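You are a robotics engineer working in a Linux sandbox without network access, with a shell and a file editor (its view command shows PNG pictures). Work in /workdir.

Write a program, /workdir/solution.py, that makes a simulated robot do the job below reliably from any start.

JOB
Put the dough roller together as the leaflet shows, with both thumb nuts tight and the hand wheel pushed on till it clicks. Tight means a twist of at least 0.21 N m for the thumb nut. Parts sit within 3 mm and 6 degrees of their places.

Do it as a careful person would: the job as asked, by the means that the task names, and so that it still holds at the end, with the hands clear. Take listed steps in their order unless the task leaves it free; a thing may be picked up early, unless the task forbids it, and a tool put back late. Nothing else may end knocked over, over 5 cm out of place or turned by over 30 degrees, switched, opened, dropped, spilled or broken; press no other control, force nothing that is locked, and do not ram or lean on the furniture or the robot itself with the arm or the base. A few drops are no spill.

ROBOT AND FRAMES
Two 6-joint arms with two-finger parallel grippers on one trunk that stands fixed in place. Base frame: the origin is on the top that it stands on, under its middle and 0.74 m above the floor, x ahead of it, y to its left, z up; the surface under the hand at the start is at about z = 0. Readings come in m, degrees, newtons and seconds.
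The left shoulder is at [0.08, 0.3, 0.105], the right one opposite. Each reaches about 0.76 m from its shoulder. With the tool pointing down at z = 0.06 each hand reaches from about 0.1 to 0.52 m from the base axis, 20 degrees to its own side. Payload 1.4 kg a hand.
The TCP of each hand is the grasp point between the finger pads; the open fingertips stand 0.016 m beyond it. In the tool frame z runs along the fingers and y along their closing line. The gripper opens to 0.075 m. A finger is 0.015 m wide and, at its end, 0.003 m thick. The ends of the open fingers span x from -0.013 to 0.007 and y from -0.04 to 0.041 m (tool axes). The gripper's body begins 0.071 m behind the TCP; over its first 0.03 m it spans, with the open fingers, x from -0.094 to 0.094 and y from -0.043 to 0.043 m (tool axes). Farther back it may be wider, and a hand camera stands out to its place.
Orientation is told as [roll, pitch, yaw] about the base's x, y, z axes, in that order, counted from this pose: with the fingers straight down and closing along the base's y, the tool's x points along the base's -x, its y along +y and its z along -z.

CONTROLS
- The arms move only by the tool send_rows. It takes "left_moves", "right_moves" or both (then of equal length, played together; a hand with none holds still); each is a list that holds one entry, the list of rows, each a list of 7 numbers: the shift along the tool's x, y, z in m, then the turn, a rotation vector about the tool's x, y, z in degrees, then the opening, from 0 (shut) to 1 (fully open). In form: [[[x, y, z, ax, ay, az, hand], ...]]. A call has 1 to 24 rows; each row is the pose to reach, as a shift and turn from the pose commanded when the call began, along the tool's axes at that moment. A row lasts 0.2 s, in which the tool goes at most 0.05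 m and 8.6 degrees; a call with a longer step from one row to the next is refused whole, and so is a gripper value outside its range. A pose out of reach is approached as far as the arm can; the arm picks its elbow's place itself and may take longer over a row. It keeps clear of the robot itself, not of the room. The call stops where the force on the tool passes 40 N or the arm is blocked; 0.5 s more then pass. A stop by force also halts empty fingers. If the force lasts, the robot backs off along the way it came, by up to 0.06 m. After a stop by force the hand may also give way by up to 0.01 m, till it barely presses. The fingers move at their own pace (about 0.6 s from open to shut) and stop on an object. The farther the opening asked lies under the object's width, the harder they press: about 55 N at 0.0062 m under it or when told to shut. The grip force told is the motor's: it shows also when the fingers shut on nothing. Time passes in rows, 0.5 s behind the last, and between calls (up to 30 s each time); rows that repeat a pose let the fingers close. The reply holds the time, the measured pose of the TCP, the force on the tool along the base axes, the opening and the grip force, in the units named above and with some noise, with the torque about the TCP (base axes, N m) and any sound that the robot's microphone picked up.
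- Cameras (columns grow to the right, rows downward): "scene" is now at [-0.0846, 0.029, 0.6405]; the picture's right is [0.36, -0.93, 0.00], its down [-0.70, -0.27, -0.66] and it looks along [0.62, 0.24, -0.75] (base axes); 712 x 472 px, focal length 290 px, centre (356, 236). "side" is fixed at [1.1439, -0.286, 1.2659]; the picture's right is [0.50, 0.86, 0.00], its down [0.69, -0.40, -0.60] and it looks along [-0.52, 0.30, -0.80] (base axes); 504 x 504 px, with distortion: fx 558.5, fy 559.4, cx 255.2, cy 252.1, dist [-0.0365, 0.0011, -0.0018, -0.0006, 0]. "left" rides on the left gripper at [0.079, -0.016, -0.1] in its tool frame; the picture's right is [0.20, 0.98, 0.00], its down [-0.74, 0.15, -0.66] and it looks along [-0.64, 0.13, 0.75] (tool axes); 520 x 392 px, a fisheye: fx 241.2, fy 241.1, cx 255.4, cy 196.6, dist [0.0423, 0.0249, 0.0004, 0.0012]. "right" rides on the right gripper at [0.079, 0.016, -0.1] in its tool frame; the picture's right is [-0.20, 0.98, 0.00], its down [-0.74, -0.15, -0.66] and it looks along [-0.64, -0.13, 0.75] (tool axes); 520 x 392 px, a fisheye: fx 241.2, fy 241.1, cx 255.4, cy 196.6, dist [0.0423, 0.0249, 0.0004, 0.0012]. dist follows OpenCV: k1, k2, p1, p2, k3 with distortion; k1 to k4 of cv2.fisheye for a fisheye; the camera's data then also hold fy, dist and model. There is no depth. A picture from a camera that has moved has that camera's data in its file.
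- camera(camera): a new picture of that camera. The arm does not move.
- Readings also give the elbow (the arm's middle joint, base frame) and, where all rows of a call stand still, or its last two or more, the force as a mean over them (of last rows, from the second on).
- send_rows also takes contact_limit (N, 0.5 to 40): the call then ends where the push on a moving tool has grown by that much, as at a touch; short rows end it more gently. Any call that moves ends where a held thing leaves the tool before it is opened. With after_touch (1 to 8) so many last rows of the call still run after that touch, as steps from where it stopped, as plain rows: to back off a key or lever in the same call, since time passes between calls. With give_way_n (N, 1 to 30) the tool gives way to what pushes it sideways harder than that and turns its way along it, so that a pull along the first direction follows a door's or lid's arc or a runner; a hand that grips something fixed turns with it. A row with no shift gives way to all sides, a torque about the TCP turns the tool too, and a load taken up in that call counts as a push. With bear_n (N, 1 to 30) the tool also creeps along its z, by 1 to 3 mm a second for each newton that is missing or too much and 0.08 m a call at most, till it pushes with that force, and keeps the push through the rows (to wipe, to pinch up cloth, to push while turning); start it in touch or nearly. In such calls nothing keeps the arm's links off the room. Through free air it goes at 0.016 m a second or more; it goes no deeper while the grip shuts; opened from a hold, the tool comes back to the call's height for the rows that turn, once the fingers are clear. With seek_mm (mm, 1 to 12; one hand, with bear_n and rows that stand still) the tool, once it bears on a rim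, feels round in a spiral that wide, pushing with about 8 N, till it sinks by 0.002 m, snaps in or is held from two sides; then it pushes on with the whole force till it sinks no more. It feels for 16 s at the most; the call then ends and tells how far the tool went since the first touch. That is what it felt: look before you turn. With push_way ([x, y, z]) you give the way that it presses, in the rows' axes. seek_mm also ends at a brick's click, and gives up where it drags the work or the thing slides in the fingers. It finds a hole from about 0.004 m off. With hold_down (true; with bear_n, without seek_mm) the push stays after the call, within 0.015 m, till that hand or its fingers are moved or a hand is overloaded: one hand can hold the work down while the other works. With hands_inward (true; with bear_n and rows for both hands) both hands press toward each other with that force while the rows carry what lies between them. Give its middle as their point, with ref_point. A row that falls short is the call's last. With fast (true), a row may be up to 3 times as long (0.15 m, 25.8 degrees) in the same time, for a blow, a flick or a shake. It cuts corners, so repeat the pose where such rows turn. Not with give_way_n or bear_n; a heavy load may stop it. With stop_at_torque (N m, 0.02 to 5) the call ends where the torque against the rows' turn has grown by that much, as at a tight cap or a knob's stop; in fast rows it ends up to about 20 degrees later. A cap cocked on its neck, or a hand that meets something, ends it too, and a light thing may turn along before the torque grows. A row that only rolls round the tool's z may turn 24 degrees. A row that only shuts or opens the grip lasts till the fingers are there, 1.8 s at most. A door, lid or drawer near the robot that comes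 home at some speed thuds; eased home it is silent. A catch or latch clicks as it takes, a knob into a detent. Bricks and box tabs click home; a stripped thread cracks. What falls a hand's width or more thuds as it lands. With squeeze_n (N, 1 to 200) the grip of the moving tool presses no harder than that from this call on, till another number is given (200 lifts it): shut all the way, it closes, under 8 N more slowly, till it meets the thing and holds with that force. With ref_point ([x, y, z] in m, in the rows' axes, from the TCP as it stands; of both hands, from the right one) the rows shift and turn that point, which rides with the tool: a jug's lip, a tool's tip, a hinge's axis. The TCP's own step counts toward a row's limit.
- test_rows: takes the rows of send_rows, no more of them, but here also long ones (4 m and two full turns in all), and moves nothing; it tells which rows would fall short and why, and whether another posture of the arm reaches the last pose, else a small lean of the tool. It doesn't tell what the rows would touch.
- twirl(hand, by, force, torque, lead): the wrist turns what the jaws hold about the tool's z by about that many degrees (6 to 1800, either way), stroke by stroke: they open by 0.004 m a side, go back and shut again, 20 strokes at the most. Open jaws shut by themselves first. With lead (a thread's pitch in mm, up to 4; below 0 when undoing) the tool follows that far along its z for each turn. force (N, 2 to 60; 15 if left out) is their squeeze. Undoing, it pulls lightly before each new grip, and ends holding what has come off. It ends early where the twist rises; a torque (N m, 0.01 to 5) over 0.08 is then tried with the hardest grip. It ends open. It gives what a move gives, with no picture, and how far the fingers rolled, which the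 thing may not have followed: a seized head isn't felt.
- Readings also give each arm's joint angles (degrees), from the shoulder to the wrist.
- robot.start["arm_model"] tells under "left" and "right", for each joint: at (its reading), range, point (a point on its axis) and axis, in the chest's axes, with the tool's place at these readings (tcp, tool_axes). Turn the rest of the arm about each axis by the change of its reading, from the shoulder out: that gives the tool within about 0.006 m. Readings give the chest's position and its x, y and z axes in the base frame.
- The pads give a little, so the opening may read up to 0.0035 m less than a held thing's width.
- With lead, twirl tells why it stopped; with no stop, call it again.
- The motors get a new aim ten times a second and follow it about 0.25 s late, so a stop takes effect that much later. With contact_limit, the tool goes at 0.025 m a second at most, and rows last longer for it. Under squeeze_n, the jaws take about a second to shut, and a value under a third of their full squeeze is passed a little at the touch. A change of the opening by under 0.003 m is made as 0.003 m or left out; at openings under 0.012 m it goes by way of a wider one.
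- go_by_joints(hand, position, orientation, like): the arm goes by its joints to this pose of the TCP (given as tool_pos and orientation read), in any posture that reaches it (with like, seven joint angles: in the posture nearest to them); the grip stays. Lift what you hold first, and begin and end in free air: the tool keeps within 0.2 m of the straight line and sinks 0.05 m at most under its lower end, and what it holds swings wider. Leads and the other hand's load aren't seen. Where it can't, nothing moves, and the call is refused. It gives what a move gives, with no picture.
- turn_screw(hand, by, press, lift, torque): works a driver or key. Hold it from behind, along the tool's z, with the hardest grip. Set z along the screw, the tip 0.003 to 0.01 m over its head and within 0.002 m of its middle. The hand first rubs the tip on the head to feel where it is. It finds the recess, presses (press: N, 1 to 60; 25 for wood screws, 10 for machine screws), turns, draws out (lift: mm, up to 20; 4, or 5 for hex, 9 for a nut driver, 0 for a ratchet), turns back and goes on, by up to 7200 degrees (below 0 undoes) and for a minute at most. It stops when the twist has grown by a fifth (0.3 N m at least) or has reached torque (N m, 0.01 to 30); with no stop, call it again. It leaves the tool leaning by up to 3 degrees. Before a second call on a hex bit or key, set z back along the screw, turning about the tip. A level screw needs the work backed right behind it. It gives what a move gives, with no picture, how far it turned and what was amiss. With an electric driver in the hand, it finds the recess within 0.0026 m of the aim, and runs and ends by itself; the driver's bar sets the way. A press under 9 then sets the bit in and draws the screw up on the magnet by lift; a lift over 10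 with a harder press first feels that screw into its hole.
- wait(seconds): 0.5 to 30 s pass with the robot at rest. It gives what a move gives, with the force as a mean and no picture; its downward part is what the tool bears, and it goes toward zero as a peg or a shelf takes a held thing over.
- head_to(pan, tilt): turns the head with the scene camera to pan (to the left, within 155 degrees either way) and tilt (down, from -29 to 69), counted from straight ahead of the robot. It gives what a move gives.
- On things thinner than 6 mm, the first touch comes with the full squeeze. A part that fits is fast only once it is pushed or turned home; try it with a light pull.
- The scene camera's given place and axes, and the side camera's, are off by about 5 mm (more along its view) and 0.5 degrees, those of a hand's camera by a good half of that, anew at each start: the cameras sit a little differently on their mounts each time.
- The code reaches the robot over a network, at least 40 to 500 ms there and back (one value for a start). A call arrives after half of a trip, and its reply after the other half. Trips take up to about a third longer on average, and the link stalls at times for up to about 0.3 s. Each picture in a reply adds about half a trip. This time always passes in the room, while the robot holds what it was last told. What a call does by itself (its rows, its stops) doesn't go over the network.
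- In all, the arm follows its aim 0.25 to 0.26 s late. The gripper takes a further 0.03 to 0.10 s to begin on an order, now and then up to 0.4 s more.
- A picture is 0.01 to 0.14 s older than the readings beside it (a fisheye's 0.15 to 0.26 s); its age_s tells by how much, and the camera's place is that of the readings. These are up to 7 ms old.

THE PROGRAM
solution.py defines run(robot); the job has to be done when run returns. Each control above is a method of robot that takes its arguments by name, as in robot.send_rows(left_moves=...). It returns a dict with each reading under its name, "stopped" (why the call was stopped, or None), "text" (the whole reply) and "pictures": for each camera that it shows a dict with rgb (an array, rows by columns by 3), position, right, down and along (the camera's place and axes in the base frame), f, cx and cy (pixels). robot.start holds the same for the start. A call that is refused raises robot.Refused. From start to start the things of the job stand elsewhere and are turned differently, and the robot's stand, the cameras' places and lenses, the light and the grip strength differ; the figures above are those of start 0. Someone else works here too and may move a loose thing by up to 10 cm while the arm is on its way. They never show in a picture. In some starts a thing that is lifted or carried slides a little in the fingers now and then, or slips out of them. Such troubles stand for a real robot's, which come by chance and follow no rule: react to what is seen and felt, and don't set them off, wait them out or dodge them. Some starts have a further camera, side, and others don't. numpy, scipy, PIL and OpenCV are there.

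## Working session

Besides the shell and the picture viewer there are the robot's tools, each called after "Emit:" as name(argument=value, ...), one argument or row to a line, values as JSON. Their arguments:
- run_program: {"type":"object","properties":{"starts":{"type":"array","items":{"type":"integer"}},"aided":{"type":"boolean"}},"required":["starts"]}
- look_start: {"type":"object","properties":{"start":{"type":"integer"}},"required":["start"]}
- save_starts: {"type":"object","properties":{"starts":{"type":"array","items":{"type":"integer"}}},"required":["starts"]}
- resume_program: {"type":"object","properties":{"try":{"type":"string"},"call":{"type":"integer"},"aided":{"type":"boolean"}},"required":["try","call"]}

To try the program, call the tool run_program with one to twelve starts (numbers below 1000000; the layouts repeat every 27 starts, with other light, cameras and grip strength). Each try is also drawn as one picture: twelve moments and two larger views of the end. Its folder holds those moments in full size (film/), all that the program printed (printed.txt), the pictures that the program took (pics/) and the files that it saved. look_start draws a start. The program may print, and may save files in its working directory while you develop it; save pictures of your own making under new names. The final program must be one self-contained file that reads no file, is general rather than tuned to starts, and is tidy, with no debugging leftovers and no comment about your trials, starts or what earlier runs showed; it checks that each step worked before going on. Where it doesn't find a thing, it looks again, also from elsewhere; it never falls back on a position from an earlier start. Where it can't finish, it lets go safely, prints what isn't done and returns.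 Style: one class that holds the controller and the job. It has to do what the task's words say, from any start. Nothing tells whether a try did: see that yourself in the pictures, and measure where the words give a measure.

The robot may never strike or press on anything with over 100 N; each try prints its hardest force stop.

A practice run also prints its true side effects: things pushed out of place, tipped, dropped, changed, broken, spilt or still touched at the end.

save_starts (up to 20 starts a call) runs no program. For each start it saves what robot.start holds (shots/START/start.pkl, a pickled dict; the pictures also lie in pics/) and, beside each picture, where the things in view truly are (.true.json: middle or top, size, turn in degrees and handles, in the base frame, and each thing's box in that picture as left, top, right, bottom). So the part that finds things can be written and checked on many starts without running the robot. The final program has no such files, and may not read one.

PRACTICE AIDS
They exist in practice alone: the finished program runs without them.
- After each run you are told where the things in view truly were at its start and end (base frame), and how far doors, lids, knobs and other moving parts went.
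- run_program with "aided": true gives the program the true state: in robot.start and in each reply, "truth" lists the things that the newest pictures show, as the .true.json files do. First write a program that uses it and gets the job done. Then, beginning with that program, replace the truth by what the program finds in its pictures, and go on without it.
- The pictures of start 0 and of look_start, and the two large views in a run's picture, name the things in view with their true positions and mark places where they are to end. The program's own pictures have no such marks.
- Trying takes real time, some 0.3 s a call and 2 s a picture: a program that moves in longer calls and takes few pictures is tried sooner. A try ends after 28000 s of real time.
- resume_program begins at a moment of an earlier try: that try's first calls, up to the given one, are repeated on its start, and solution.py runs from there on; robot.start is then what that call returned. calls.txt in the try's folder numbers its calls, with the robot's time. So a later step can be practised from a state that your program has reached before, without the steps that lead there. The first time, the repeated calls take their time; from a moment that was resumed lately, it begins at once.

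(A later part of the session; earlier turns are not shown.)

```bash
cd /workdir; cat src/d_vision.py
```

```text
# ---------------------------------------------------------------- pictures

def ramp(value, zero, one):
    return np.clip((value - zero) / (one - zero), 0, 1)


def view_of(picture):
    """A picture made ready for fitting: its lens, its colours, and where it is usable."""
    rgb = picture["rgb"].astype(np.float32)
    axes = np.array([picture["right"], picture["down"], picture["along"]], float).T
    view = Record(pose=pose(rot(rotvec(axes)), picture["position"]), fisheye=picture.get("model") == "fisheye",
                  focal=np.array([picture["f"], picture.get("fy", picture["f"])]),
                  centre=np.array([picture["cx"], picture["cy"]]), dist=picture.get("dist"), rgb=picture["rgb"],
                  sees=lambda P: P[:, 2] > 0.02)
    view.colour = cv2.GaussianBlur(rgb @ np.float32([[1 / 3, 1.2, 0.5], [1 / 3, -1.2, 0.5], [1 / 3, 0, -1]]), (0, 0), 0.6)
    view.free = np.zeros(rgb.shape[:2], np.uint8)
    view.free[2:-2, 2:-2] = 1
    if view.fisheye:
        view.free[norm(np.indices(rgb.shape[:2]).T - view.centre[::-1], axis=-1).T > 285] = 0
    view.whole = view.free.copy()
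    return view


def tints_of(view, halo=None):
    """For each tint, how much each pixel looks like it rather than like the wooden table.

    Brass is yellow or shines; with a halo, a shine counts only within so many pixels round something yellow."""
    rgb, usable = view.rgb.astype(np.float32), view.free > 0
    r, g, b = np.moveaxis(np.log(cv2.GaussianBlur(rgb, (0, 0), 0.8) + 25), -1, 0)
    light, red, yellow = (r + g + b) / 3, 1.6 * (r - g), 1.2 * ((r + g) / 2 - b)
    grey = usable & (np.abs(red) < 0.22) & (np.abs(yellow) < 0.25) & (light > 4.0)
    if grey.sum() > 500:
        red, yellow = red - np.percentile(red[grey], 20), yellow - np.percentile(yellow[grey], 15)
    wood = np.float32(usable & (light > 4.3) & (red > 0.15) & (red < 0.75) & (yellow > 0.17) & (yellow < 1.6 * red) & (yellow > 0.8 * red))
    wide = [cv2.GaussianBlur(cv2.resize(wood * a, None, fx=0.25, fy=0.25, interpolation=cv2.INTER_AREA), (0, 0), 5)
            + 0.01 * np.median(a[wood > 0] if wood.any() else a) for a in (light, red, yellow, 1 + 0 * light)]
    table = [cv2.resize(a / wide[3], rgb.shape[1::-1]) for a in wide[:3]]
    light, hue = light - table[0], (red + yellow) / np.maximum(table[1] + table[2], 0.3)
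    tints = np.zeros((6,) + rgb.shape[:2], np.float32)
    tints[WHITE] = ramp(hue, 0.65, 0.35) * ramp(yellow, -0.25, -0.15) * ramp(light, -0.2, 0.1)
    tints[RED] = ramp(red - table[1], 0.1, 0.35) * ramp(red - yellow, 0.05, 0.2)
    tints[BLUE] = ramp(yellow, -0.05, -0.2)
    tints[BLACK] = ramp(hue + 0.5 * np.minimum(light + 0.2, 0), 0.7, 0.4) * ramp(yellow, -0.25, -0.1) * ramp(light, 0.15, -0.15)
    gold, shine = ramp(yellow - table[2], 0.12, 0.3), ramp(light, 0.08, 0.22) * ramp(hue + light, 0.55, 0.8)
    if halo:
        near = cv2.dilate(cv2.erode(gold * ramp(yellow - red, -0.05, 0.1), np.ones((2, 2))), np.ones((halo, halo)))
        gold, shine = gold * near, shine * near
    tints[BRASS] = np.maximum(gold, shine) * ramp(hue, 0.15, 0.35) * ramp(red - yellow, 0.3, 0.15)
    return tints


def project(view, P):
    """Pixels of points in the camera's frame."""
    if not view.fisheye:
        return P[..., :2] / np.maximum(P[..., 2:], 1e-3) * view.focal + view.centre
    off = np.hypot(P[..., 0], P[..., 1]) + 1e-12
    angle = np.minimum(np.arctan2(off, P[..., 2]), 1.4)
    bent = angle * np.polyval([*view.dist[::-1], 1], angle * angle)
    return P[..., :2] * (bent / off)[..., None] * view.focal + view.centre


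def sample(image, pixels):
    flat = pixels.astype(np.float32).reshape(1, -1, 2)
    parts = [cv2.remap(image, flat[:, k:k + 30000], None, cv2.INTER_LINEAR) for k in range(0, flat.shape[1], 30000)]
    return np.hstack(parts).reshape(pixels.shape[:-1] + image.shape[2:])


def read(view, T, P):
    """The colours along a band of points on a thing at T (base frame), its mean tints, and whether all of it is seen."""
    pixels = project(view, apply(inv(view.pose) @ T, P))
    return Record(colour=sample(view.colour, pixels).mean(1), tints=[sample(t, pixels).mean() for t in view.tints],
                  seen=sample(view.free, pixels).min() > 0)


def finger_lines(side, width):
    return (FINGERS + np.array([[Y], [-Y]]) * width / 2) * [1, side, 1]


def hide(view, P, border=2):
    """Marks the picture as unusable within the hull of these points (camera frame)."""
    hull = cv2.convexHull(np.int32(np.clip(project(view, P), -5000, 5000).round()))
    cv2.fillPoly(view.free, [hull], 0)
    cv2.polylines(view.free, [hull], True, 0, 2 * border)


def hide_hand(view, side, width, mount):
    share = np.linspace(0, 1, 5)[:, None, None]
    body = np.array([[8, -62, -68], [8, 0, -68], [8, 62, -68], [8, 62, -110], [8, -62, -110]]) / 1e3
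    roots = [line[0] + np.array([[6, 0, 0], [-90, 0, 0], [6, -line[0, 1] * 1e3, 0], [-90, -line[0, 1] * 1e3, 0]]) / 1e3
             for line in finger_lines(side, width)]
    for corners in (*finger_lines(side, width), body, *roots):
        hide(view, apply(inv(mount), (corners * share + np.roll(corners, 1, 0) * (1 - share)).reshape(-1, 3)))


def hide_balls(view, balls):
    """Marks the picture as unusable behind these balls (base frame)."""
    P = apply(inv(view.pose), balls[:, :3])
    for pixel, depth, radius in zip(project(view, P), P[:, 2], balls[:, 3]):
        if depth > 0.1 and norm(pixel) < 3000:
            cv2.circle(view.free, tuple(map(int, pixel)), int(1.15 * view.focal[0] * radius / depth + 4), 0, -1)


def past_fingers(P, eye, width):
    """Which points (tool frame) the hand's camera sees beside or before the fingers."""
    seen = P[:, 2] > -0.06
    for axis, level in ((0, 0.007), (1, width / 2), (1, -width / 2)):
        share = (level - eye[axis]) / (P[:, axis] - eye[axis] + 1e-12)
        x, y, z = (eye + share[:, None] * (P - eye)).T * 1e3
        thick = np.interp(-z, [-15, 12, 50], [3, 8, 24])
        inside = (z < 16) & (x < 7.5) & (x > np.interp(-z, [-16, 2, 33, 68], [-6, -22, -48, -82]))
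        inside &= (np.abs(y) > 500 * width - 0.8) & (np.abs(y) < 500 * width + thick + 1)
        seen &= ~(inside & (share > 0) & (share < 1.004))
    return seen


def finger_edges(side, width):
    """Points on the fingers' outlines: place, tangent and weight, as edges_in gives them."""
    P, tangent = [], []
    for line, (k, count) in product(finger_lines(side, width), ((0, 5), (1, 20), (2, 10), (4, 14), (5, 10))):
        P.append(line[k] + np.linspace(0.1, 0.9, count)[:, None] * (line[k + 1] - line[k]))
        tangent.append(np.tile(0.002 * unit(line[k + 1] - line[k]), (count, 1)))
    return np.vstack(P), np.vstack(tangent), np.ones(sum(map(len, P)))


def find_mount(view, side, width):
    """Where the hand's camera sits in the tool frame, from the fingers that it sees."""
    nominal = inv(np.diag([1, side, 1, 1]) @ MOUNT @ np.diag([side, 1, 1, 1]))
    edges = P, tangent, _ = finger_edges(side, width)
    pixels = project(view, apply(nominal, P))
    normals = unit(project(view, apply(nominal, P + 0.01 * tangent)) - pixels)[:, ::-1] * [1, -1]
    middles = pixels.reshape(2, -1, 2).mean(1).repeat(len(P) // 2, 0)
    normals *= np.sign(((pixels - middles) * normals).sum(1))[:, None]
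    shifts = np.array(list(product(np.arange(-0.012, 0.0121, 0.0015), repeat=3)))
    pixels = project(view, apply(nominal, P + shifts[:, None]))
    light = np.log(cv2.GaussianBlur(view.colour[..., 0], (0, 0), 1.0) + 15)
    contrast = np.clip(sample(light, pixels + 2 * normals) - sample(light, pixels - 2 * normals), -0.3, 0.3).mean(1)
    found = align(view, edges, nominal @ shift(shifts[contrast.argmax()]), nominal, variance(3, 3, 3, 0.2, 0.2, 0.2), (3, 2, 2, 1.5))
    return inv(found.pose)


def edges_in(view, shape, T, others=()):
    """The visible edge points of a shape at pose T; `others` are (shape, pose) that may hide them. Camera frame."""
    index, P, _ = seen_edges(shape, inv(T)[:3, 3])
    rays = apply(T, P)
    keep = np.flatnonzero((sample(view.free, project(view, rays)) > 0) & view.sees(rays)) if len(P) else index
    for other, where in others:
        back = inv(where)
        keep = keep[ray_hits(other, back[:3, 3], rays[keep] @ back[:3, :3].T).min(1) > 0.997]
    return P[keep], (shape.tangent * shape.step)[index[keep]], shape.weight[index[keep]]


def match(view, pixels, normals, reach):
    """The offset along each normal to the likeliest edge in the picture, and how clear that edge is."""
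    step = 0.5 if reach < 4 else 1.0
    across = np.arange(-reach - 1.5 * step - 0.5, reach + 1.5 * step + 0.51, step)
    along = np.multiply.outer([-1.0, 0, 1], normals[:, ::-1] * [1, -1]).swapaxes(0, 1)
    strip = sample(view.colour, pixels[:, None, None] + across[:, None, None] * normals[:, None, None] + along[:, None]).mean(2)
    k = round(1 / step)
    slope = norm(strip[:, k:] - strip[:, :-k], axis=-1) / (strip[..., 0].mean(1, keepdims=True) + 25)
    across = (across[k:] + across[:-k]) / 2
    peak = (slope[:, 1:-1] >= slope[:, 2:]) & (slope[:, 1:-1] > slope[:, :-2])
    best = (peak * np.sqrt(np.minimum(slope[:, 1:-1], 0.2)) * np.exp(-(across[1:-1] / reach) ** 2)).argmax(1) + 1
    rows = np.arange(len(best))
    a, b, c = (slope[rows, best + k] for k in (-1, 0, 1))
    offset = across[best] + step * np.clip(0.5 * (a - c) / (a - 2 * b + c - 1e-9), -0.5, 0.5)
    return offset, ramp(b, 0.015, 0.075) * peak[rows, best - 1] * (sample(view.free, pixels + offset[:, None] * normals) > 0)


def align(view, edges, T, prior, spread, reaches, slack=0.0):
    """Moves pose T till the edge points lie on the picture's edges. `spread` is the prior's covariance.

    A seventh unknown lets the outline swell by a fraction of a pixel, as blur makes it do."""
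    P, tangent, weight = edges
    if len(P) < 8:
        return Record(pose=T, quality=0.0, support=0.0, information=np.zeros((6, 6)))
    stiffness = np.eye(7) / 0.2 ** 2
    stiffness[:6, :6] = np.linalg.inv(spread)
    for reach in reaches:
        Q = apply(T, P)
        pixels = project(view, Q)
        run = (project(view, Q + 0.01 * tangent @ T[:3, :3].T) - pixels) * 100
        normals = unit(run)[:, ::-1] * [1, -1]
        loose = np.hypot(1, slack * view.focal[0] / norm(Q, axis=1, keepdims=True))
        offset, clear = match(view, pixels, normals * loose, reach)
        share = weight * np.minimum(1, norm(run, axis=1) / 2)
        slope = np.stack([((project(view, Q + 1e-5 * e) - pixels) * normals).sum(1) * 1e5 for e in T[:3, :3].T], 1) / loose
        swell = (slope * (P - P.mean(0))).sum(1)
        J = np.column_stack([slope, np.cross(P, slope), unit(swell) * np.sqrt(len(P))])
        back, d = np.r_[gap(np.eye(4), inv(T) @ prior), 0], np.zeros(7)
        for scale in (0.6, 0.6, 0.25, 0.25, 0.25):
            trust = share * clear / (1 + ((offset - J @ d) / max(0.5, reach * scale)) ** 2) ** 2
            H = (J.T * trust) @ J
            d = np.linalg.solve(H + stiffness, J.T @ (trust * offset) + stiffness @ back)
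        T = T @ twist(d[:6])
    support = (share * clear * (np.abs(offset - J @ d) < 0.8)).sum()
    return Record(pose=T, quality=support / share.sum(), support=support,
                  information=H[:6, :6] - np.outer(H[6, :6], H[6, :6]) / (H[6, 6] + stiffness[6, 6]))


def fit(view, shape, T, spread, others=(), prior=None, wide=False):
    prior = T if prior is None else prior
    for reaches in [(14, 10, 7)] * wide + [(4, 3, 3), (2, 2, 1.5)]:
        found = align(view, edges_in(view, shape, T, others), T, prior, spread, reaches, shape.slack)
        T = found.pose
    return found


def showing_through(view, shape, T, assembly):
    """How well those edges of the assembly (its shape and pose) show that a thing at T (camera frame) would hide."""
    where = inv(view.pose) @ assembly[1]
    edges, core = edges_in(view, assembly[0], where), Record(**vars(shape) | {"half": shape.half - 0.0025})
    hidden = ray_hits(core, inv(T)[:3, 3], apply(where, edges[0]) @ T[:3, :3]).min(1) < 0.98
    found = align(view, [rows[hidden] for rows in edges], where, where, variance(0.2, 0.2, 0.2, 0.05, 0.05, 0.05), [1.5])
    return found.quality * ramp(found.support, 0, 15)


def agreement(view, shape, poses, depth, shades=False):
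    """For each pose (camera frame), how well the shape's tints end at its outline, or at least their shades change."""
    eyes = inv(poses)[:, :3, 3] - shape.centre
    _, first, group = np.unique(np.round(np.column_stack([4 * unit(eyes), 2 * np.log2(norm(eyes, axis=1))])),
                                axis=0, return_index=True, return_inverse=True)
    marks = np.float32([outline(shape, eye + shape.centre) for eye in eyes[first]])[group]
    pixels = np.array([project(view, apply(np.float32(poses), marks[..., :3] + way * depth * marks[..., 3:6])) for way in (-1, 1)])
    row, column = (np.int32(np.clip(pixels[..., 1 - k] + 0.5, 0, view.free.shape[k] - 1)) for k in (0, 1))
    (inner, outer), usable = view.tints[marks[..., 6].astype(int), row, column], view.free[row, column].all(0)
    if shades:
        outer = outer * ramp(np.ptp(np.log(view.colour[row, column, 0] + 25), axis=0), 0.15, 0.04)
    return ((inner - outer) * usable).sum(1) / np.maximum(usable.sum(1), 0.6 * usable.shape[1])


def climb(view, shape, poses, spread, rounds=5, count=300, shades=False):
    """A random search round these poses (camera frame), narrowing as it goes. Gives the best and its score."""
    random, root = np.random.default_rng(0), np.linalg.cholesky(spread + 1e-14 * np.eye(6))
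    pixel = norm(apply(poses[0], shape.centre)) / view.focal[0]
    reach = np.sqrt(np.diag(spread)[:3].max() + np.diag(spread)[3:].max() * shape.extent.max() ** 2 / 2)
    for k in range(rounds):
        steps = random.normal(size=(count, 6)) @ root.T * 0.55 ** k
        poses = np.concatenate([poses, poses[np.arange(count) % len(poses)] @ pose(rot(steps[:, 3:]), steps[:, :3])])
        score = agreement(view, shape, poses, float(np.clip(reach * 0.55 ** k / 2, 1.5 * pixel, 0.008)), shades)
        poses = poses[np.argsort(-score)[:8]]
    return poses[0], score.max()


def seek(view, shape, expected, spread, others=()):
    """Fits a shape that is about where it is expected, from the more starting points the worse it fits.

    An unlikely pose loses some of its quality."""
    random, root, best = np.random.default_rng(0), np.linalg.cholesky(spread), Record(quality=-1)
    for k in range(11):
        if k == 1:
            start = climb(view, shape, expected[None], 4 * spread)[0]
        else:
            start = expected if k < 3 else best.pose @ twist(1.5 * root @ random.normal(size=6))
        found = fit(view, shape, start, spread, others, expected, wide=k > 1)
        d = gap(np.eye(4), inv(expected) @ found.pose)
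        found.quality -= 0.2 - 8 / (40 + d @ np.linalg.solve(spread, d))
        best = max(best, found, key=lambda f: f.quality)
        if best.quality > shape.good_fit - 0.015 * k:
            break
    return best


def variance(*sigma):
    """A pose's covariance from its spread: three lengths in mm, three angles in degrees."""
    return np.diag(np.r_[np.array(sigma[:3]) / 1e3, rad(sigma[3:])] ** 2)


def leeway(shape):
    """How far off the pose of a fallen thing may be."""
    about = adjoint(shift(shape.centre))
    return about @ variance(4, 4, 4, *np.minimum(0.3 / shape.extent[[1, 0, 1]], 12)) @ about.T


def tinted(view, P, tint, hidden=0):
    """How much the picture has a tint at these points (base frame)."""
    pixels = project(view, apply(inv(view.pose), P))
    return np.where(sample(view.free, pixels) > 0, sample(view.tints[tint], pixels), hidden)


def spot(view, kind, centre, radius, count, allowed=None):
    """Looks for things of a kind that stand on the table round `centre`. Gives fits in the base frame, best first."""
    shape, rest, eye = SHAPES[kind], RESTS[kind], inv(view.pose)
    size = norm(shape.extent[:2])
    step = float(np.clip(size / 6, 0.005, 0.012))
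    grid = np.array(list(product(np.arange(-radius, radius + step, step), repeat=2))) + centre[:2]
    grid = np.column_stack([grid, 0 * grid[:, 0] + apply(rest, shape.main.mid)[2]])
    grid = grid[(tinted(view, grid, shape.main.tint, size > 0.15) > 0.3) | (kind in ("leaflet", "frame"))]
    grid = grid[allowed(grid)] if allowed and len(grid) else grid
    if not len(grid):
        return []
    period = PERIODS.get(kind, 2 * np.pi)
    yaws = np.arange(-period / 2, period / 2, min(1.6 * step / size, 0.5))
    pick = np.random.default_rng(0).permutation(len(grid) * len(yaws))[:30000]
    spots = np.column_stack([grid[pick // len(yaws), :2], yaws[pick % len(yaws)]])
    poses = eye @ planar(*spots.T) @ rest
    score = np.concatenate([agreement(view, shape, poses[k:k + 3000], min(0.8 * step, 0.008)) for k in range(0, len(poses), 3000)])
    turn = np.degrees(yaws[1] - yaws[0]) if len(yaws) > 1 else 0.1
    level = np.kron(np.eye(2), rest[:3, :3].T)
    found = []
    while len(found) < count and score.max() > 0.15:
        close = norm(spots[:, :2] - spots[score.argmax(), :2], axis=1) < max(0.03, 0.35 * size)
        tries, left = [], np.where(close, score, -1)
        while len(tries) < 3 and left.max() > 0.65 * score.max():
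            best = left.argmax()
            T, colour = climb(view, shape, poses[best:best + 1], level @ variance(*[step * 1e3] * 2, 1.5, 0, 0, turn) @ level.T, 4, 150)
            tries.append(fit(view, shape, T, level @ variance(5, 5, 2, 0.5, 0.5, 8) @ level.T))
            tries[-1].colour = colour
            left[np.abs(wrap(spots[:, 2] - spots[best, 2], period)) < 0.6] = -1
        found.append(max(tries, key=lambda f: f.quality + 2 * f.colour))
        found[-1].pose = view.pose @ found[-1].pose
        score[close] = -1
    return sorted(found, key=lambda f: -f.quality - f.colour)


def relief(P, obstacles):
    """How high the obstacles stand at these places on the table."""
    heights = np.zeros(len(P))
    for z in np.arange(0.003, 0.17, 0.003):
        heights[room_for(P[:, None] + z * Z, 0.0, obstacles, 0.002) < 0.001] = z
    return heights


def tumbled(view, kind, centre, radius, obstacles, count=150000):
    """Random poses in which a thing rests on the table or on the obstacles where the picture has its tint, and how steadily."""
    shape, random, steps = SHAPES[kind], np.random.default_rng(0), np.arange(-radius, radius, 0.004)
    grid = np.array(list(product(steps + centre[0], steps + centre[1], [0])))
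    ground = np.float32(relief(grid, obstacles)).reshape(len(steps), -1)
    heights = np.linspace(ground, cv2.dilate(ground, np.ones([int(shape.extent.max() / 0.002)] * 2)), 5) + 0.012
    likely = tinted(view, grid + heights.reshape(5, -1, 1) * Z, shape.main.tint).max(0) > 0.3
    weight = (likely + 1e-9) / (1 + (2 * norm((grid - centre)[:, :2], axis=1) / radius) ** 2) ** 2
    lean = random.normal(size=(count, 3)) * np.minimum(0.02 / shape.extent[[1, 0, 2]], 0.5) * random.integers(2, size=(count, 3))
    R = rot(np.outer(random.uniform(0, 2 * np.pi, count), Z)) @ rot(lean) @ random.choice(LIES[kind][:, :3, :3], count)
    places, P = random.choice(grid, count, p=weight / weight.sum()), shape.P[::len(shape.P) // 40] - shape.centre
    P, within = np.float32([P, np.clip(P, 0.004 - shape.extent, shape.extent - 0.004)])[:, None] @ np.float32(R).swapaxes(1, 2)
    sunk = sample(ground, (within + (places - grid[0])[:, None])[..., 1::-1] / 0.004) - P[..., 2]
    propped = np.min([np.where(P @ way > 0, sunk, -1).max(1) for way in turned(Z, range(0, 360, 60))[:, :3, 0]], 0)
    return pose(R, places + np.outer(sunk.max(1), Z) - R @ shape.centre), ramp(sunk.max(1) - propped, 0.02, 0.003)


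def spot_fallen(view, kind, centre, radius, obstacles, assembly):
    """Looks for things of a kind that may lie anyhow. Gives fits in the base frame, best first."""
    view = Record(**vars(view) | {"tints": tints_of(view, 21)})
    shape, eye, shades, found = SHAPES[kind], inv(view.pose), kind not in BLOCKS, []
    poses, steady = tumbled(view, kind, centre, radius, obstacles)
    inside = tinted(view, apply(poses, shape.main.mid + 0.7 * shape.main.half * CORNERS), shape.main.tint, 0.5).mean(1)
    few = np.argsort(-inside - 0.25 * steady)[:30000]
    poses, flat = eye @ poses[few], np.abs(poses[few, 2, :3]) > 0.999
    score = np.concatenate([agreement(view, shape, part, 0.004, shades) for part in np.split(poses, 10)]) * (0.7 + 0.3 * steady[few])
    middles, screens = apply(poses, shape.centre[None])[:, 0], [(other, eye @ T) for other, T in obstacles]
    spread = leeway(shape)

    def fitted(T, way=fit):
        """A fit, which counts for less if little of it is seen, if it sticks in something, or if it hides nothing."""
        found = way(view, shape, T, spread, screens)
        found.colour = agreement(view, shape, found.pose[None], 0.002, shades)[0]
        if found.quality > 0.55:
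            P = apply(view.pose @ found.pose, shape.P[::3])
            share = len(edges_in(view, shape, found.pose, screens)[0]) / len(seen_edges(shape, inv(found.pose)[:3, 3])[0])
            found.quality *= (ramp(share, -0.4, 0.7) * ramp(min(room_for(P, 0.0, obstacles), P[:, 2].min() / 2), -0.02, -0.003)
                              * ramp(showing_through(view, shape, found.pose, assembly), 1.5, 0.3))
        found.merit = found.quality + found.colour / 2
        return found

    while len(found) < 6 and score.max() > 0.2:
        close = norm(np.cross(middles, unit(middles[score.argmax()])), axis=1) < 0.03
        tries, left = [], np.where(close & (score > 0.55 * score.max()), score, 0)
        for group in [*flat.T] * 2 + [True] * 7:
            best = np.argmax(left * group)
            if left[best]:
                tries += [fitted(poses[best]), fitted(climb(view, shape, poses[[best]], spread, 4, 150, shades)[0])]
                alike = (np.abs((poses[:, :3, :3] * poses[best, :3, :3]).sum(1)) > 1 - 2 * spread[5, 5]).all(1)
                left[alike & (norm(middles - middles[best], axis=1) < 0.012)] = 0
        T = max(tries, key=lambda f: f.merit).pose
        found.append(max(fitted(T), fitted(T, seek), fitted(T @ FLIPS[kind]), key=lambda f: f.merit))
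        found[-1].pose = view.pose @ found[-1].pose
        score[close] = -1
    return sorted(found, key=lambda f: -f.merit)


def spot_tins(view, xs, ys):
    """Looks for tins by their edges alone, since they mirror the table's colour. Gives poses in the base frame."""
    shape, eye = SHAPES["tin"], view.pose[:3, 3]
    x, y = np.array(list(product(xs, ys))).T
    poses = inv(view.pose) @ planar(x, y, np.arctan2(y - eye[1], x - eye[0]))
    _, P, out = seen_edges(shape, inv(poses)[:, :3, 3].mean(0))
    inner, outer = (project(view, apply(poses, P + way * 0.005 * out)) for way in (-1, 1))
    a, b = sample(view.colour, inner), sample(view.colour, outer)
    contrast = np.minimum(norm(a - b, axis=-1) / (a[..., 0] + b[..., 0] + 50), 0.1)
    score, found = (contrast * sample(view.free, inner) * sample(view.free, outer)).mean(1), []
    for _ in range(3):
        close = np.hypot(x - x[score.argmax()], y - y[score.argmax()]) < 0.1
        fits = [fit(view, shape, T, variance(10, 10, 2, 0.3, 0.3, 0.1)) for T in poses[np.argsort(-score * close)[:4]]]
        found.append(max(fits, key=lambda f: f.quality * f.support))
        score[close] = 0
    return [view.pose @ f.pose for f in found if f.quality > 0.42 and f.support > 70]
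```

```bash
cd /workdir; cat src/e_hand.py src/f_control.py
```

```text
# ---------------------------------------------------------------- the hand's bulk, and ways to hold things

def hand_balls(side, width):
    """Rows of place (tool frame) and radius that fill the hand."""
    rows = [(x, y, -85.5, 14.5) for x, y in product(np.linspace(-80, -7, 6), np.linspace(-29, 29, 5))]
    for t in np.linspace(0, 1, 9):
        rows += [(-89 + 91 * t, y, -76, 5) for y in (-38, 38)] + [(x, -38 + 76 * t, -76, 5) for x in (-89, 2)]
    rows += [(-44, 0, z, 30) for z in (-120, -145)] + [(89, -18 * side, -112, 20)] + [(x, 0, -135, 14) for x in (0, 30, 60)]
    fingers = []
    for z, r in ((13.5, 2), (9, 2), (4.5, 2.2), (0, 2.4), (-6, 3), (-13, 3.8), (-22, 5.5), (-33, 8), (-46, 11), (-60, 12)):
        far = np.interp(-z, [-15.3, 2, 33, 58], [-6, -23, -58, -94])
        fingers += [(x, s * r, z, r) for x in np.linspace(7 - r, far + r, 6) for s in (-1, 1)]
    opening = np.vstack([np.zeros((len(rows), 4)), np.sign(fingers) * [0, 0.5, 0, 0]])
    return np.array(rows + fingers) / 1e3 + np.multiply.outer(width, opening)


def link_balls(points, axes):
    """Balls along the upper arm, the forearm, the wrist and the motor that stands out from it."""
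    balls, points = [], points + 0.078 * axes[..., 4:5, :] * (np.arange(6) == 5)[:, None]
    for first, radius, count in ((1, 0.045, 7), (2, 0.04, 8), (3, 0.04, 3), (4, 0.036, 3)):
        share = np.linspace(0, 1, count)[:, None]
        P = points[..., first, None, :] * (1 - share) + points[..., first + 1, None, :] * share
        balls.append(np.concatenate([P, 0 * P[..., :1] + radius], -1))
    return np.concatenate(balls, -2)


def room_for(P, radius, obstacles, enough=0.03):
    """The least distance of each set of balls from the obstacles, which are (shape, pose)."""
    radius, flat = np.broadcast_to(radius, P.shape[:-1]).ravel(), P.reshape(-1, 3).T.copy()
    room = np.full(len(radius), enough)
    for shape, T in obstacles:
        middle, half = apply(T, shape.centre), np.abs(T[:3, :3]) @ shape.extent + enough
        near = np.flatnonzero(flat[2] - radius < middle[2] + half[2])
        for k in (0, 1):
            near = near[np.abs(flat[k, near] - middle[k]) - radius[near] < half[k]]
        if len(near):
            room[near] = np.minimum(room[near], distance(shape, apply(inv(T), flat[:, near].T)) - radius[near])
    return room.reshape(P.shape[:-1]).min(-1)


def room_at_bases(P, radius):
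    """The least distance of each set of balls from the space that the robot keeps free round its arms' feet.

    The robot stops short of that space by itself, so a little way into it counts for less."""
    P = np.abs(np.stack([P[..., 0], np.abs(P[..., 1]), P[..., 2]], -1) - arm_base(1))
    foot, column = (norm(np.maximum(P - core, 0), axis=-1) for core in ([0.017, 0.091, 0.039], [0, 0, 0.13]))
    room = (np.minimum(foot - 0.036, column - 0.07) - radius).min(-1)
    return room + 0.8 * np.clip(-room, 0, 0.007)


TIP = np.array([0.001, 0, 0.012])


def holds(points, headings, leans, best_lean=None, tilts=(0,), tip=TIP):
    """Tool poses in a part's frame with the fingertips at these points (mm), and how awkward each is."""
    rows = np.array([(*p, h, lean, t) for p, h, lean, t in product(points, headings, leans, tilts)])
    R = Rotation.from_euler("ZXY", rows[:, [3, 5, 4]] * [1, 1, -1], degrees=True).as_matrix() @ DOWN
    slant = 0 if best_lean is None else rows[:, 4] - best_lean
    return pose(R, rows[:, :3] / 1e3 - R @ tip), (slant / 50) ** 2 + (rows[:, 5] / 40) ** 2 + (rows[:, 1] / 45) ** 2


def handling(grasps, width, entry, turns, above=None, fall=0, loose=0, span=0, way=Z, mass=0.0, turn_cost=0.0,
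             skews=(0,), tilts=(0,), tolerance=(0.6, 0.6, 2.5, 2, 2, 1.5), slip=(2.5, 1, 2.5, 1.5, 4, 1.5), vague=1.6):
    """How a kind of part is held (`width`) and where it begins to engage (`entry`, along `way` from its seat).

    `turns` are the ways round in which it may go in, `fall` is how far it may slide home by itself, and `loose`
    how far from home it then stays. It engages `span` to either side of its middle. In a tight place the fingers
    may come askew or tilted, since they right the part as they close. `slip` is how far it may shift in the fingers,
    and `vague` how far its sighted place may be off."""
    return Record(grasps=grasps[0], cost=grasps[1], width=(width + np.zeros(len(grasps[0]))) / 1e3, entry=entry / 1e3, above=(above or entry + 28) / 1e3,
                  fall=fall / 1e3, loose=loose / 1e3, ends=np.outer([-span, span], Y) / 1e3, way=way, mass=mass, turns=turns,
                  turn_cost=turn_cost + np.zeros(len(turns)), skews=list(product(skews, tilts)), tolerance=variance(*tolerance),
                  slip=variance(*slip), vague=vague / 1e3)


def or_else(usual, spare):
    return np.concatenate([usual[0], spare[0]]), np.r_[usual[1], spare[1] + 4]


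def block_holds(height, leans, best_lean=10):
    """Grasps across a block's width, or else along one of its flanges; and their widths."""
    grasps = or_else(holds([(0, 0, height)], (0, 180), leans, best_lean),
                     holds([(0, -9, height), (0, 9, height)], (90, 270), leans, best_lean))
    return grasps, np.abs(grasps[0][:, :2, 1]) @ [40.8, 25.4]


LEANS, HALF_TURN = range(-45, 51, 5), turned(Z, [0, 180])
NUT_RIM = (0, 0, 12)
LOWER_AXIS = SLOT_FLOOR + BRASS_HEIGHT
UPPER_AXIS = LOWER_AXIS + BLUE_HEIGHT - 0.2
BLOCK = dict(turns=HALF_TURN, skews=(0, 15, -15, 30, -30), tilts=(0, 10, -10, 20, -20))
ROLLER = dict(grasps=holds([(0, 0, 0)], (-90, 90), LEANS, -15, range(-30, 31, 10), 0 * TIP), width=44, entry=9, span=CHEEK,
              mass=0.68, turns=turned(Y, range(-40, 41, 10)), turn_cost=(np.arange(-40, 41, 10) / 35) ** 2,
              tolerance=(0.8, 0.8, 2.5, 0.7, 6, 0.5))
HANDLING = {
    "bearing": handling(*block_holds(11, LEANS), entry=POST_TOP - SLOT_FLOOR, fall=45, mass=0.13, **BLOCK),
    "block": handling(*block_holds(30, LEANS), entry=POST_TOP - LOWER_AXIS, fall=20, mass=0.04, **BLOCK),
    "cap": handling(*block_holds(16, LEANS), entry=POST_TOP - UPPER_AXIS, fall=15, mass=0.13, **BLOCK),
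    "drive roller": handling(above=POST_TOP - LOWER_AXIS + 20, **ROLLER),
    "upper roller": handling(above=POST_TOP - UPPER_AXIS + 25, **ROLLER),
    "bridge": handling(holds([(0, y, 13) for y in (0, 25, -25, 55, -55)], (-90, 90), LEANS, -15), 22, STUD_TOP - POST_TOP,
                       (turned(Y, [0, -4, -8])[:, None] @ HALF_TURN).reshape(-1, 4, 4), fall=6, span=CHEEK, mass=0.27,
                       turn_cost=np.repeat([0, 1.5, 4], 2), skews=(0, 15, -15, 30, -30), tolerance=(0.4, 0.4, 2, 0.7, 2, 0.2)),
    "nut": handling(holds([NUT_RIM], range(0, 360, 20), range(0, 57, 4), 20), 31, STUD_TOP - NUT_SEAT,
                    turned(Z, range(0, 360, 20)), loose=7.5, tilts=(0, 15, -15), vague=3.6),
    "plate": handling(holds([(0, y, 7) for y in (0, 20, -20, 45, -45, 70, -70)], (-90, 90), LEANS, -15), 55,
                      REST_PIN_TOP - REST_TOP, (turned(Y, [0, 5, -2.5, -5])[:, None] @ HALF_TURN).reshape(-1, 4, 4), above=29, fall=9,
                      span=PLATE_Y, mass=0.08, turn_cost=np.repeat([0, 0.3, 0.1, 0.3], 2), skews=(0, 8, -8, 15, -15),
                      tilts=(0, 10, -10), tolerance=(0.5, 0.5, 2, 1, 2, 0.3)),
    "wheel": handling(or_else(holds([(-29, 0, 5)], (0,), range(10, 61, 5), 25), holds([(0, -26, 29)], (-90, 90), LEANS, 0, (0, 20, -20))),
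                      16, 18, turned(Y, range(-40, 41, 10)), way=-Y, mass=0.19, slip=(4, 0.5, 4, 0.5, 4, 0.5), vague=3.3),
}

PLACES, HEADINGS = np.array(list(product(np.arange(0.12, 0.5, 0.04), np.arange(-0.3, 0.7, 0.04), [0]))), turned(Z, np.arange(16) * 22.5)
VANTAGES = holds([(x, y, z) for x, y in ((0, 0), (-50, 0), (0, 50), (0, -50), (50, 0)) for z in (55, 85, 120)],
                 range(0, 360, 30), (-20, 0, 20, 40), 0, (0, 25, -25, 45, -45))[0]

# Ways to hold a block that has to be tipped over: from all round.
TIPPING = {kind: handling(*block_holds(1e3 * SHAPES[kind].centre[2], range(-180, 180, 9), None), 0, [], skews=(0, 15, -15), tilts=(0, 20, -20))
           for kind in BLOCKS}

# Ways to hold the bridge by its end, to swing it round on the table.
BRIDGE_END = np.concatenate([holds([(x, CHEEK, 6)], [heading], range(0, 46, 5))[0] for x, heading in ((-27, 0), (27, 180))])

# Look-alikes are sought together, and large things first.
ROLLERS, BUSHES = ("drive roller", "upper roller"), ("bearing", "cap")
STANDS = {"drive roller": "cradle", "upper roller": "cradle", "wheel": "stand"}
FAMILIES = [ROLLERS, ("wheel",), ("plate",), ("bridge",), ("block",), BUSHES, ("nut",)]


def lie_of(thing):
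    """The way of resting on the table that is nearest to how a thing lies."""
    return max(LIES[thing.kind], key=lambda lie: lie[2, :3] @ thing.pose[2, :3])


def family_of(kind):
    return next(family for family in FAMILIES if kind in family)


# The leaflet's steps: a kind of part, and its seats in the frame.
STEPS = [(kind, [shift(np.array(seat) / 1e3) for seat in seats]) for kind, seats in (
    ("bearing", [(0, s * CHEEK, SLOT_FLOOR) for s in (1, -1)]),
    ("drive roller", [(0, 0, LOWER_AXIS)]),
    ("block", [(0, s * CHEEK, LOWER_AXIS) for s in (1, -1)]),
    ("upper roller", [(0, 0, UPPER_AXIS)]),
    ("cap", [(0, s * CHEEK, UPPER_AXIS) for s in (1, -1)]),
    ("bridge", [(0, 0, POST_TOP)]),
    ("nut", [(STUD, s * CHEEK, NUT_SEAT) for s in (1, -1)]),
    ("plate", [(s * PLATE_X, 0, REST_TOP) for s in (1, -1)]),
    ("wheel", [(0, -147, LOWER_AXIS)]))]


# ---------------------------------------------------------------- the controller and the job

PLAY = rad([0.5, 1.1, 1.0, 1.2, 1.1, 0.8])          # how far a joint's aim must lead before friction lets it go
SCATTER = rad([0.15, 0.2, 0.3, 0.15, 0.1, 0.1])     # how exactly a joint then stops
STIFFNESS = np.array([80.0, 80, 80, 10, 10, 10])    # N m per radian
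STEADY = np.r_[rad([1.5, 1.2, 1.2, 3.5, 2, 2]), 0.006, 0.006]   # how far an arm's joints and its foot may be off
PASSING = np.r_[[0.0015] * 3, rad([0.35] * 3)]                  # and its tool on top of that, anew in each posture
LIFT, UNFOLD = np.array([0.0, -1, 0, 0, 0, 0]), np.array([0.0, 0, -1, 0, 0, 0])
TOUCH, GRIP_PLAY, NARROW, MARGIN, HOVER = 0.0015, 0.0035, 0.012, 0.025, 0.045
STROKE_STEP = 7.0                                   # degrees between the grasps round a nut
TWIST, WRIST_DRAG = 0.45, 0.25                      # N m: what a nut is given, and what friction adds to the reading


class Assembler:
    def __init__(self, robot):
        self.robot = robot
        self.arms = [Record(name=name, side=side, held=None, failed=[], looked=[], opening=FULL_OPENING, lead=np.array([-PLAY, PLAY]),
                            error=np.zeros(14), doubt=np.diag(np.r_[STEADY, PASSING] ** 2), sighted=np.zeros(6))
                     for name, side in (("left", 1), ("right", -1))]
        self.things, self.fitted, self.fixtures, self.mistaken = [], [], [], []
        self.frame, self.built, self.places, self.upset = None, SHAPES["frame"], PLACES, set()
        self.snapped = self.blocked = False
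        self.take(robot.start)

    # ------------------------------------------------------------ where the arms are
    # A posture holds the joints as the motors read them. `error` is what the cameras show them to be off by.

    def take(self, reply):
        self.reply = reply
        self.snapped |= "snap" in reply.get("text", "")
        for arm in self.arms:
            R = Rotation.from_euler("xyz", reply[arm.name + "_orientation"], degrees=True).as_matrix() @ DOWN
            arm.q, arm.width = inverse(arm.side, pose(R, reply[arm.name + "_tool_pos"])), reply[arm.name + "_width"]

    def tool(self, arm, q=None):
        T = forward(arm.side, (arm.q if q is None else q) + arm.error[:6])[0]
        return shift([*arm.error[6:8], 0]) @ T @ twist(arm.error[8:])

    def posture(self, arm, T):
        return inverse(arm.side, shift([*-arm.error[6:8], 0]) @ T @ twist(-arm.error[8:])) - arm.error[:6]

    def motion(self, arm, point, q=None):
        """How each joint moves and turns a point that rides with the tool."""
        return jacobian(arm.side, (arm.q if q is None else q) + arm.error[:6], point - [*arm.error[6:8], 0])

    def balls(self, arm, q, width):
        T, points, axes = forward(arm.side, q + arm.error[:6])
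        hand = hand_balls(arm.side, width)
        P = apply(T @ twist(arm.error[8:]), hand[..., :3])
        hand = np.concatenate([P, 0 * P[..., :1] + hand[..., 3:]], -1)
        return np.concatenate([hand, link_balls(points, axes)], -2) + [*arm.error[6:8], 0, 0]

    def obstacles(self, without=None):
        return self.fixtures + [(SHAPES[t.kind], t.pose) for t in self.things + self.fitted
                                if t is not without and not any(t is arm.held for arm in self.arms)]

    def room(self, arm, q, width, without=None, floor=-0.006):
        """For each posture, how far the arm and what it holds stay from everything else."""
        balls, hand = self.balls(arm, q, width), hand_balls(arm.side, width)
        T, points, axes = forward(arm.side, q)
        rooms = [((points[..., 4, :] - points[..., 0, :]) * np.cross(axes[..., 1, :], Z)).sum(-1) - 0.06,
                 room_at_bases(apply(T, hand[..., :3]), hand[..., 3])]
        if arm.held and arm.held is not without:
            P, links = SHAPES[arm.held.kind].P, link_balls(points, axes)[..., :10, None, :]
            P = apply(self.tool(arm, q) @ arm.held.grip, P[::len(P) // 250 + 1])
            rooms += [room_at_bases(P, -0.02), (norm(P[..., None, ::3, :] - links[..., :3], axis=-1) - links[..., 3]).min((-1, -2))]
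            balls = np.concatenate([balls, np.concatenate([P, 0 * P[..., :1]], -1)], -2)
        rooms.append(room_for(balls[..., :3], balls[..., 3], self.obstacles(without)))
        return np.minimum(np.min(rooms, 0), (balls[..., 2] - balls[..., 3]).min(-1) - floor)

    # ------------------------------------------------------------ moving

    def bend(self, arm, q, force, point):
        """How far the aim must lie beyond a posture for this force at a point."""
        return np.asarray(force) @ self.motion(arm, point, q)[:3] / STIFFNESS

    def sag(self, arm, q):
        if not arm.held:
            return 0 * q
        return self.bend(arm, q, 9.8 * HANDLING[arm.held.kind].mass * Z, (self.tool(arm, q) @ arm.held.grip)[:3, 3])

    def rest(self, arm, q):
        """The aim at which no joint wants to leave a posture."""
        return q + arm.lead.mean(0) + self.sag(arm, q)

    def anchor(self, arm):
        """Sets the aim anew where the arm stands, or just above if that is refused, since rows count from the aim."""
        for lift in np.arange(0, 0.2, 0.02):
            arm.aim = np.clip(self.rest(arm, arm.q) + lift * (LIFT + UNFOLD), LOW + 0.01, HIGH - 0.01)
            T = forward(arm.side, arm.aim)[0]
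            with suppress(self.robot.Refused):
                return self.take(self.robot.go_by_joints(
                    hand=arm.name, position=T[:3, 3].tolist(), like=list(self.reply[arm.name + "_joint angles"]),
                    orientation=Rotation.from_matrix(T[:3, :3] @ DOWN).as_euler("xyz", degrees=True).tolist()))
        raise RuntimeError(f"the {arm.name} arm is stuck")

    def play(self, arm, aims, pace=1.0, **options):
        """Leads the arm's aim through these joint angles. False if something stopped it."""
        rows = [arm.aim]
        for aim in np.clip(aims, LOW + 0.002, HIGH - 0.002):
            T = forward(arm.side, np.linspace(rows[-1], aim, 9))[0]
            steps = gap(T[:-1], T[1:])
            count = 8 * max(norm(steps[:, :3], axis=1).max() / 0.047, norm(steps[:, 3:], axis=1).max() / rad(8.2),
                            np.abs(aim - rows[-1]).max() / rad(80)) / pace
            rows += list(np.linspace(rows[-1], aim, int(count) + 2)[1:])
        for first in range(1, len(rows), 24):
            part = np.array(rows[first - 1:first + 24])
            T = forward(arm.side, part)[0]
            steps = gap(np.eye(4), inv(T[0]) @ T[1:])
            moves = np.column_stack([steps[:, :3], np.degrees(steps[:, 3:]), [arm.opening / FULL_OPENING] * len(steps)])
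            self.take(self.robot.send_rows(**{arm.name + "_moves": [moves.tolist()]}, **options))
            arm.aim, self.blocked = part[-1], bool(self.reply["stopped"])
            stopped = self.blocked or "out of reach" in self.reply["text"]
            for each in self.arms if stopped else ():
                self.anchor(each)
            self.mind_grip(arm)
            if stopped:
                return False
        return True

    def mind_grip(self, arm):
        """Breaks off what is being done if the fingers no longer have their part."""
        if arm.held and arm.width < arm.held.width - GRIP_PLAY:
            arm.held.pose = self.tool(arm) @ arm.held.grip
            self.lose(arm.held)
            arm.held = None
            raise InterruptedError("a part was lost")

    def follow(self, arm, path, pace=1.0, pause=0, relax=True, free=True):
        """Goes through postures, leading each joint by its play, and relaxes at the end."""
        aims, last, way = [], arm.q, np.zeros(6)
        for q in path:
            before, way = way, np.where(np.abs(q - last) > rad(0.03), np.sign(q - last), 0)
            lead = arm.lead.mean(0) + way * (arm.lead[1] - arm.lead[0]) / 2
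            if (way != before).any() and (pause or not aims):
                aims.append(last + lead + self.sag(arm, last))
            aims += [q + lead + self.sag(arm, q)] * (1 + pause)
            last, run = q, np.abs(q - last)
        aims += [aims[-1]] * (3 - pause) + [self.rest(arm, last)] * relax
        arrived = self.play(arm, aims, pace)
        if arrived and free:
            miss = np.clip(last - arm.q, -0.025, 0.025) * (run > rad(0.6)) * (0.2 if run.max() < rad(25) else 0.07)
            arm.lead = np.clip(arm.lead + miss * [1 + (way < 0), 1 + (way > 0)], [-2.6 * PLAY, 0.1 * PLAY], [-0.1 * PLAY, 2.6 * PLAY])
        return arrived

    def glide(self, arm, T, pace=0.5, **options):
        """Takes the tool straight to a pose."""
        start = self.tool(arm)
        path = self.posture(arm, between(start, T, int(norm(T[:3, 3] - start[:3, 3]) / 0.02) + 1))
        return self.follow(arm, path, pace, **options)

    def trim(self, arm, T, point, tolerance, tries=3):
        """Brings the tool to a pose with as few joints as will do. `point` (tool frame) is what has to be right.

        Friction allows no small steps, so a joint takes a run-up for them. True if the tool had to be moved."""
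        scale = 1 / np.sqrt(np.diag(tolerance))
        for done in range(tries):
            here = self.tool(arm) @ shift(point)
            miss = gap(here, T @ shift(point)) * scale
            J, options = self.motion(arm, here[:3, 3]) * scale[:, None], []
            for used in np.array(list(product((False, True), repeat=6))):
                change = np.zeros(6)
                change[used] = np.linalg.solve(J[:, used].T @ J[:, used] + 400 * np.eye(used.sum()), J[:, used].T @ miss)
                change = np.clip(arm.q + change, LOW + 0.02, HIGH - 0.02) * used - arm.q * used
                options.append((norm(miss - J @ change) ** 2 + norm(J * SCATTER * used) ** 2 + 0.5 * used.any(), change))
            change = min(options, key=lambda option: option[0])[1]
            if np.abs(miss).max() < 1 or not change.any():
                return done > 0
            run_up = -np.sign(change) * rad(0.8) * (np.abs(change) < rad(0.7))
            if not self.follow(arm, [arm.q + run_up] * int(run_up.any()) + [arm.q + change], pause=1):
                break
        return True

    def route(self, arm, goal):
        """Postures that lead to the goal clear of everything: straight, over the top, or by a detour."""
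        start, random, floors = arm.q, np.random.default_rng(0), np.array([[0], [0.04]])
        ends = self.room(arm, np.array([start, goal]), arm.opening, floor=floors)
        ups = [(q, LIFT if q[1] > 0.15 or q[2] < 1.1 else UNFOLD) for q in (start, goal)]

        def shortfall(path):
            q = np.vstack([np.linspace(a, b, int(np.abs(b - a).max() / 0.025) + 2) for a, b in zip([start] + path, path)])
            P = self.tool(arm, q)[:, :3, 3]
            gone = np.r_[0, np.cumsum(norm(np.diff(P, axis=0), axis=1))]
            need = np.minimum(MARGIN, np.minimum(ends[:, :1] + 0.15 * gone, ends[:, 1:] + 0.15 * (gone[-1] - gone)) - 0.002)
            return (need - self.room(arm, q, arm.opening, floor=floors)).max()

        def routes():
            yield [goal]
            for lifts in sorted(product(range(5), repeat=2), key=sum)[1:]:
                yield [q + rad(10) * lift * up for (q, up), lift in zip(ups, lifts) if lift] + [goal]
            for lift, tuck in product((0.05, 0.3), ([-40, 115, 85], [-65, 110, 85])):
                first, second = (np.r_[q[0], rad(tuck), q[4:]] for q in (start, goal))
                yield [start + lift * LIFT, first, second, goal + lift * LIFT, goal]
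            for _ in range(150):
                via = [q + random.uniform(5, 35) * rad(up + random.normal(size=6) * [0.3, 0.2, 0.5, 0.7, 0.5, 0.7]) for q, up in ups]
                yield [np.clip(q, LOW + 0.05, HIGH - 0.05) for q in via] + [goal]

        best = (np.inf, None)
        for count, path in enumerate(routes()):
            best = min(best, (shortfall(path), path), key=lambda option: option[0])
            if best[0] <= (0.003 if count > 28 else 0):
                break
        return best[1]

    def back_off(self, arm):
        """Moves the arm a little, to where it has the most room."""
        steps = rad(5) * np.array(list(product([0], *[(-2, -1, 0, 1, 2)] * 3, [0], [0])))
        ways = np.clip(arm.q + np.multiply.outer([0.3, 1], steps), LOW + 0.03, HIGH - 0.03)
        room = self.room(arm, ways, arm.opening).sum(0) - 0.01 * norm(steps, axis=1)
        self.follow(arm, [ways[1, room.argmax()]])

    def move(self, arm, goal):
        """Goes to a posture by a free route. False if it doesn't get there."""
        for _ in range(3):
            if np.abs(arm.q - goal).max() > 0.06 and not self.follow(arm, self.route(arm, np.clip(goal, LOW, HIGH)), pause=1):
                if self.blocked:
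                    return False
                if np.abs(arm.q - goal).max() < 0.15:
                    break
                self.back_off(arm)
        return np.abs(arm.q - goal).max() < 0.15

    def travel(self, arm, goal):
        """The same, once the other arm is out of the way."""
        other = self.arms[arm is self.arms[0]]
        aside = other.q[0] * other.side > 1.2 and self.tool(other)[2, 3] > 0.18
        return (aside or self.move(other, rad([100 * other.side, 20, 62, 80, 0, 0]))) and self.move(arm, goal)

    def parked(self, arm, heading=75):
        return rad([heading * arm.side, -15, 95, 82, 0, 0])

    def set_fingers(self, arm, opening):
        arm.opening = min(opening, FULL_OPENING)
        self.play(arm, [arm.aim] * 2)

    def relax(self, arm):
        self.play(arm, [self.rest(arm, arm.q)])

    def rise(self, arm, height, way=Z):
        """Moves the tool straight up, or as nearly so as the joints allow."""
        if not self.glide(arm, shift(height * way) @ self.tool(arm)):
            self.follow(arm, [arm.q + LIFT * height / 0.4], 0.5)

    # ------------------------------------------------------------ looking

    def look(self, arm):
        return self.hand_view(arm, self.robot.camera(camera=arm.name)["pictures"][arm.name])

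    def hand_view(self, arm, picture):
        view = view_of(picture)
        hide_hand(view, arm.side, arm.width, arm.mount)
        view.pose, view.tints = self.tool(arm) @ arm.mount, tints_of(view)
        return view

    def look_round(self, pan, tilt):
        self.take(self.robot.head_to(pan=pan, tilt=tilt))
        return self.robot.camera(camera="scene")["pictures"]["scene"]

    def scene_view(self, picture):
        view = view_of(picture)
        for arm in self.arms:
            hide_balls(view, self.balls(arm, arm.q, arm.width))
        view.tints = tints_of(view)
        return view

    def screens(self, arm, view, without):
        """What may hide a thing in this view, in the camera's frame."""
        eye = inv(view.pose)
        screens = [(shape, eye @ T) for shape, T in self.obstacles() if T is not without and shape is not SHAPES["leaflet"]]
        return screens + ([(SHAPES[arm.held.kind], inv(arm.mount) @ arm.held.grip)] if arm and arm.held else [])

    def sight(self, arm, view, shape, T, doubt, enough):
        """Fits a thing that stands at about T, and learns from it how far the arm's readings are off."""
        keep = np.r_[[1] * 8, [np.exp(-4 * norm(arm.q - arm.sighted) ** 2)] * 6]
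        arm.doubt = np.outer(keep, keep) * arm.doubt + np.diag((1.1 - keep ** 2) * np.r_[0.03 * STEADY, PASSING] ** 2)
        arm.error, arm.sighted = keep * arm.error, arm.q
        view.pose = self.tool(arm) @ arm.mount
        steady = np.kron(np.eye(2), T[:3, :3].T) @ np.column_stack([self.motion(arm, T[:3, 3]), np.eye(6)[:, :2]])
        H = -np.hstack([steady, adjoint(inv(T) @ self.tool(arm))])
        expected, spread = inv(view.pose) @ T, H @ arm.doubt @ H.T + doubt
        found = seek(view, shape, expected, spread, self.screens(arm, view, T))
        if found.quality < enough or found.support < 25:
            return None
        gain = arm.doubt @ H.T @ np.linalg.inv(spread)
        arm.error = arm.error + gain @ gap(np.eye(4), inv(expected) @ found.pose)
        arm.doubt = arm.doubt - gain @ (spread - np.linalg.inv(found.information + np.linalg.inv(spread))) @ gain.T
        view.pose = self.tool(arm) @ arm.mount
        return view.pose @ found.pose

    def sight_frame(self, arm, view):
        self.sight(arm, view, self.built, self.frame, variance(0.05, 0.05, 0.05, 0.01, 0.01, 0.01), 0.55)

    def sight_held(self, arm, view):
        """Finds how the held part sits in the fingers."""
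        close = Record(**vars(view) | {"free": view.whole, "sees": lambda P: past_fingers(apply(arm.mount, P), arm.mount[:3, 3], arm.width)})
        others, carry = [(other, inv(view.pose) @ T) for other, T in self.obstacles()], adjoint(inv(arm.held.grip))
        found = seek(close, SHAPES[arm.held.kind], inv(arm.mount) @ arm.held.grip, carry @ HANDLING[arm.held.kind].slip @ carry.T, others)
        if found.quality > 0.53:
            arm.held.grip = arm.mount @ found.pose

    def outlook(self, arm, tools, point, thing):
        """How steeply the hand's camera looks down on a point from each tool pose: a sine, or -1 if something is in between."""
        rays = (tools @ arm.mount)[:, :3, 3] - point
        P = apply(inv(tools), point[None])[:, 0]
        right, down, along = apply(inv(arm.mount), P).T
        clear = past_fingers(P, arm.mount[:3, 3], FULL_OPENING) & (np.abs(right) < 1.2 * along) & (np.abs(down + 0.17 * along) < 0.6 * along)
        for shape, T in self.obstacles(thing):
            clear &= ray_hits(shape, apply(inv(T), point), rays @ T[:3, :3]).min(1) > 1
        return np.where(clear, unit(rays)[:, 2], -1)

    def look_at(self, thing):
        """Takes a hand to where its camera has a good view of a thing's place. Gives that arm."""
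        point = apply(thing.pose, SHAPES[thing.kind].centre) + 0.015 * Z
        tools, merits = shift(point) @ VANTAGES, []
        for arm in self.arms:
            far = norm((tools @ arm.mount)[:, :3, 3] - point, axis=1)
            outlook = 5 * self.outlook(arm, tools, point, thing) - 15 * far - 3 * likeness(tools, arm.looked)
            few = np.argsort(-outlook - self.ease(arm, tools))[:300]
            merit = outlook[few] + self.merit(arm, tools[few], FULL_OPENING, None, -0.012)
            merits.append((merit.max(), arm, tools[few[merit.argmax()]]))
        merit, arm, tool = max(merits, key=lambda way: way[0])
        if np.isfinite(merit):
            arm.opening = FULL_OPENING
            self.travel(arm, self.posture(arm, tool))
            arm.looked.append(tool)
        return arm
```

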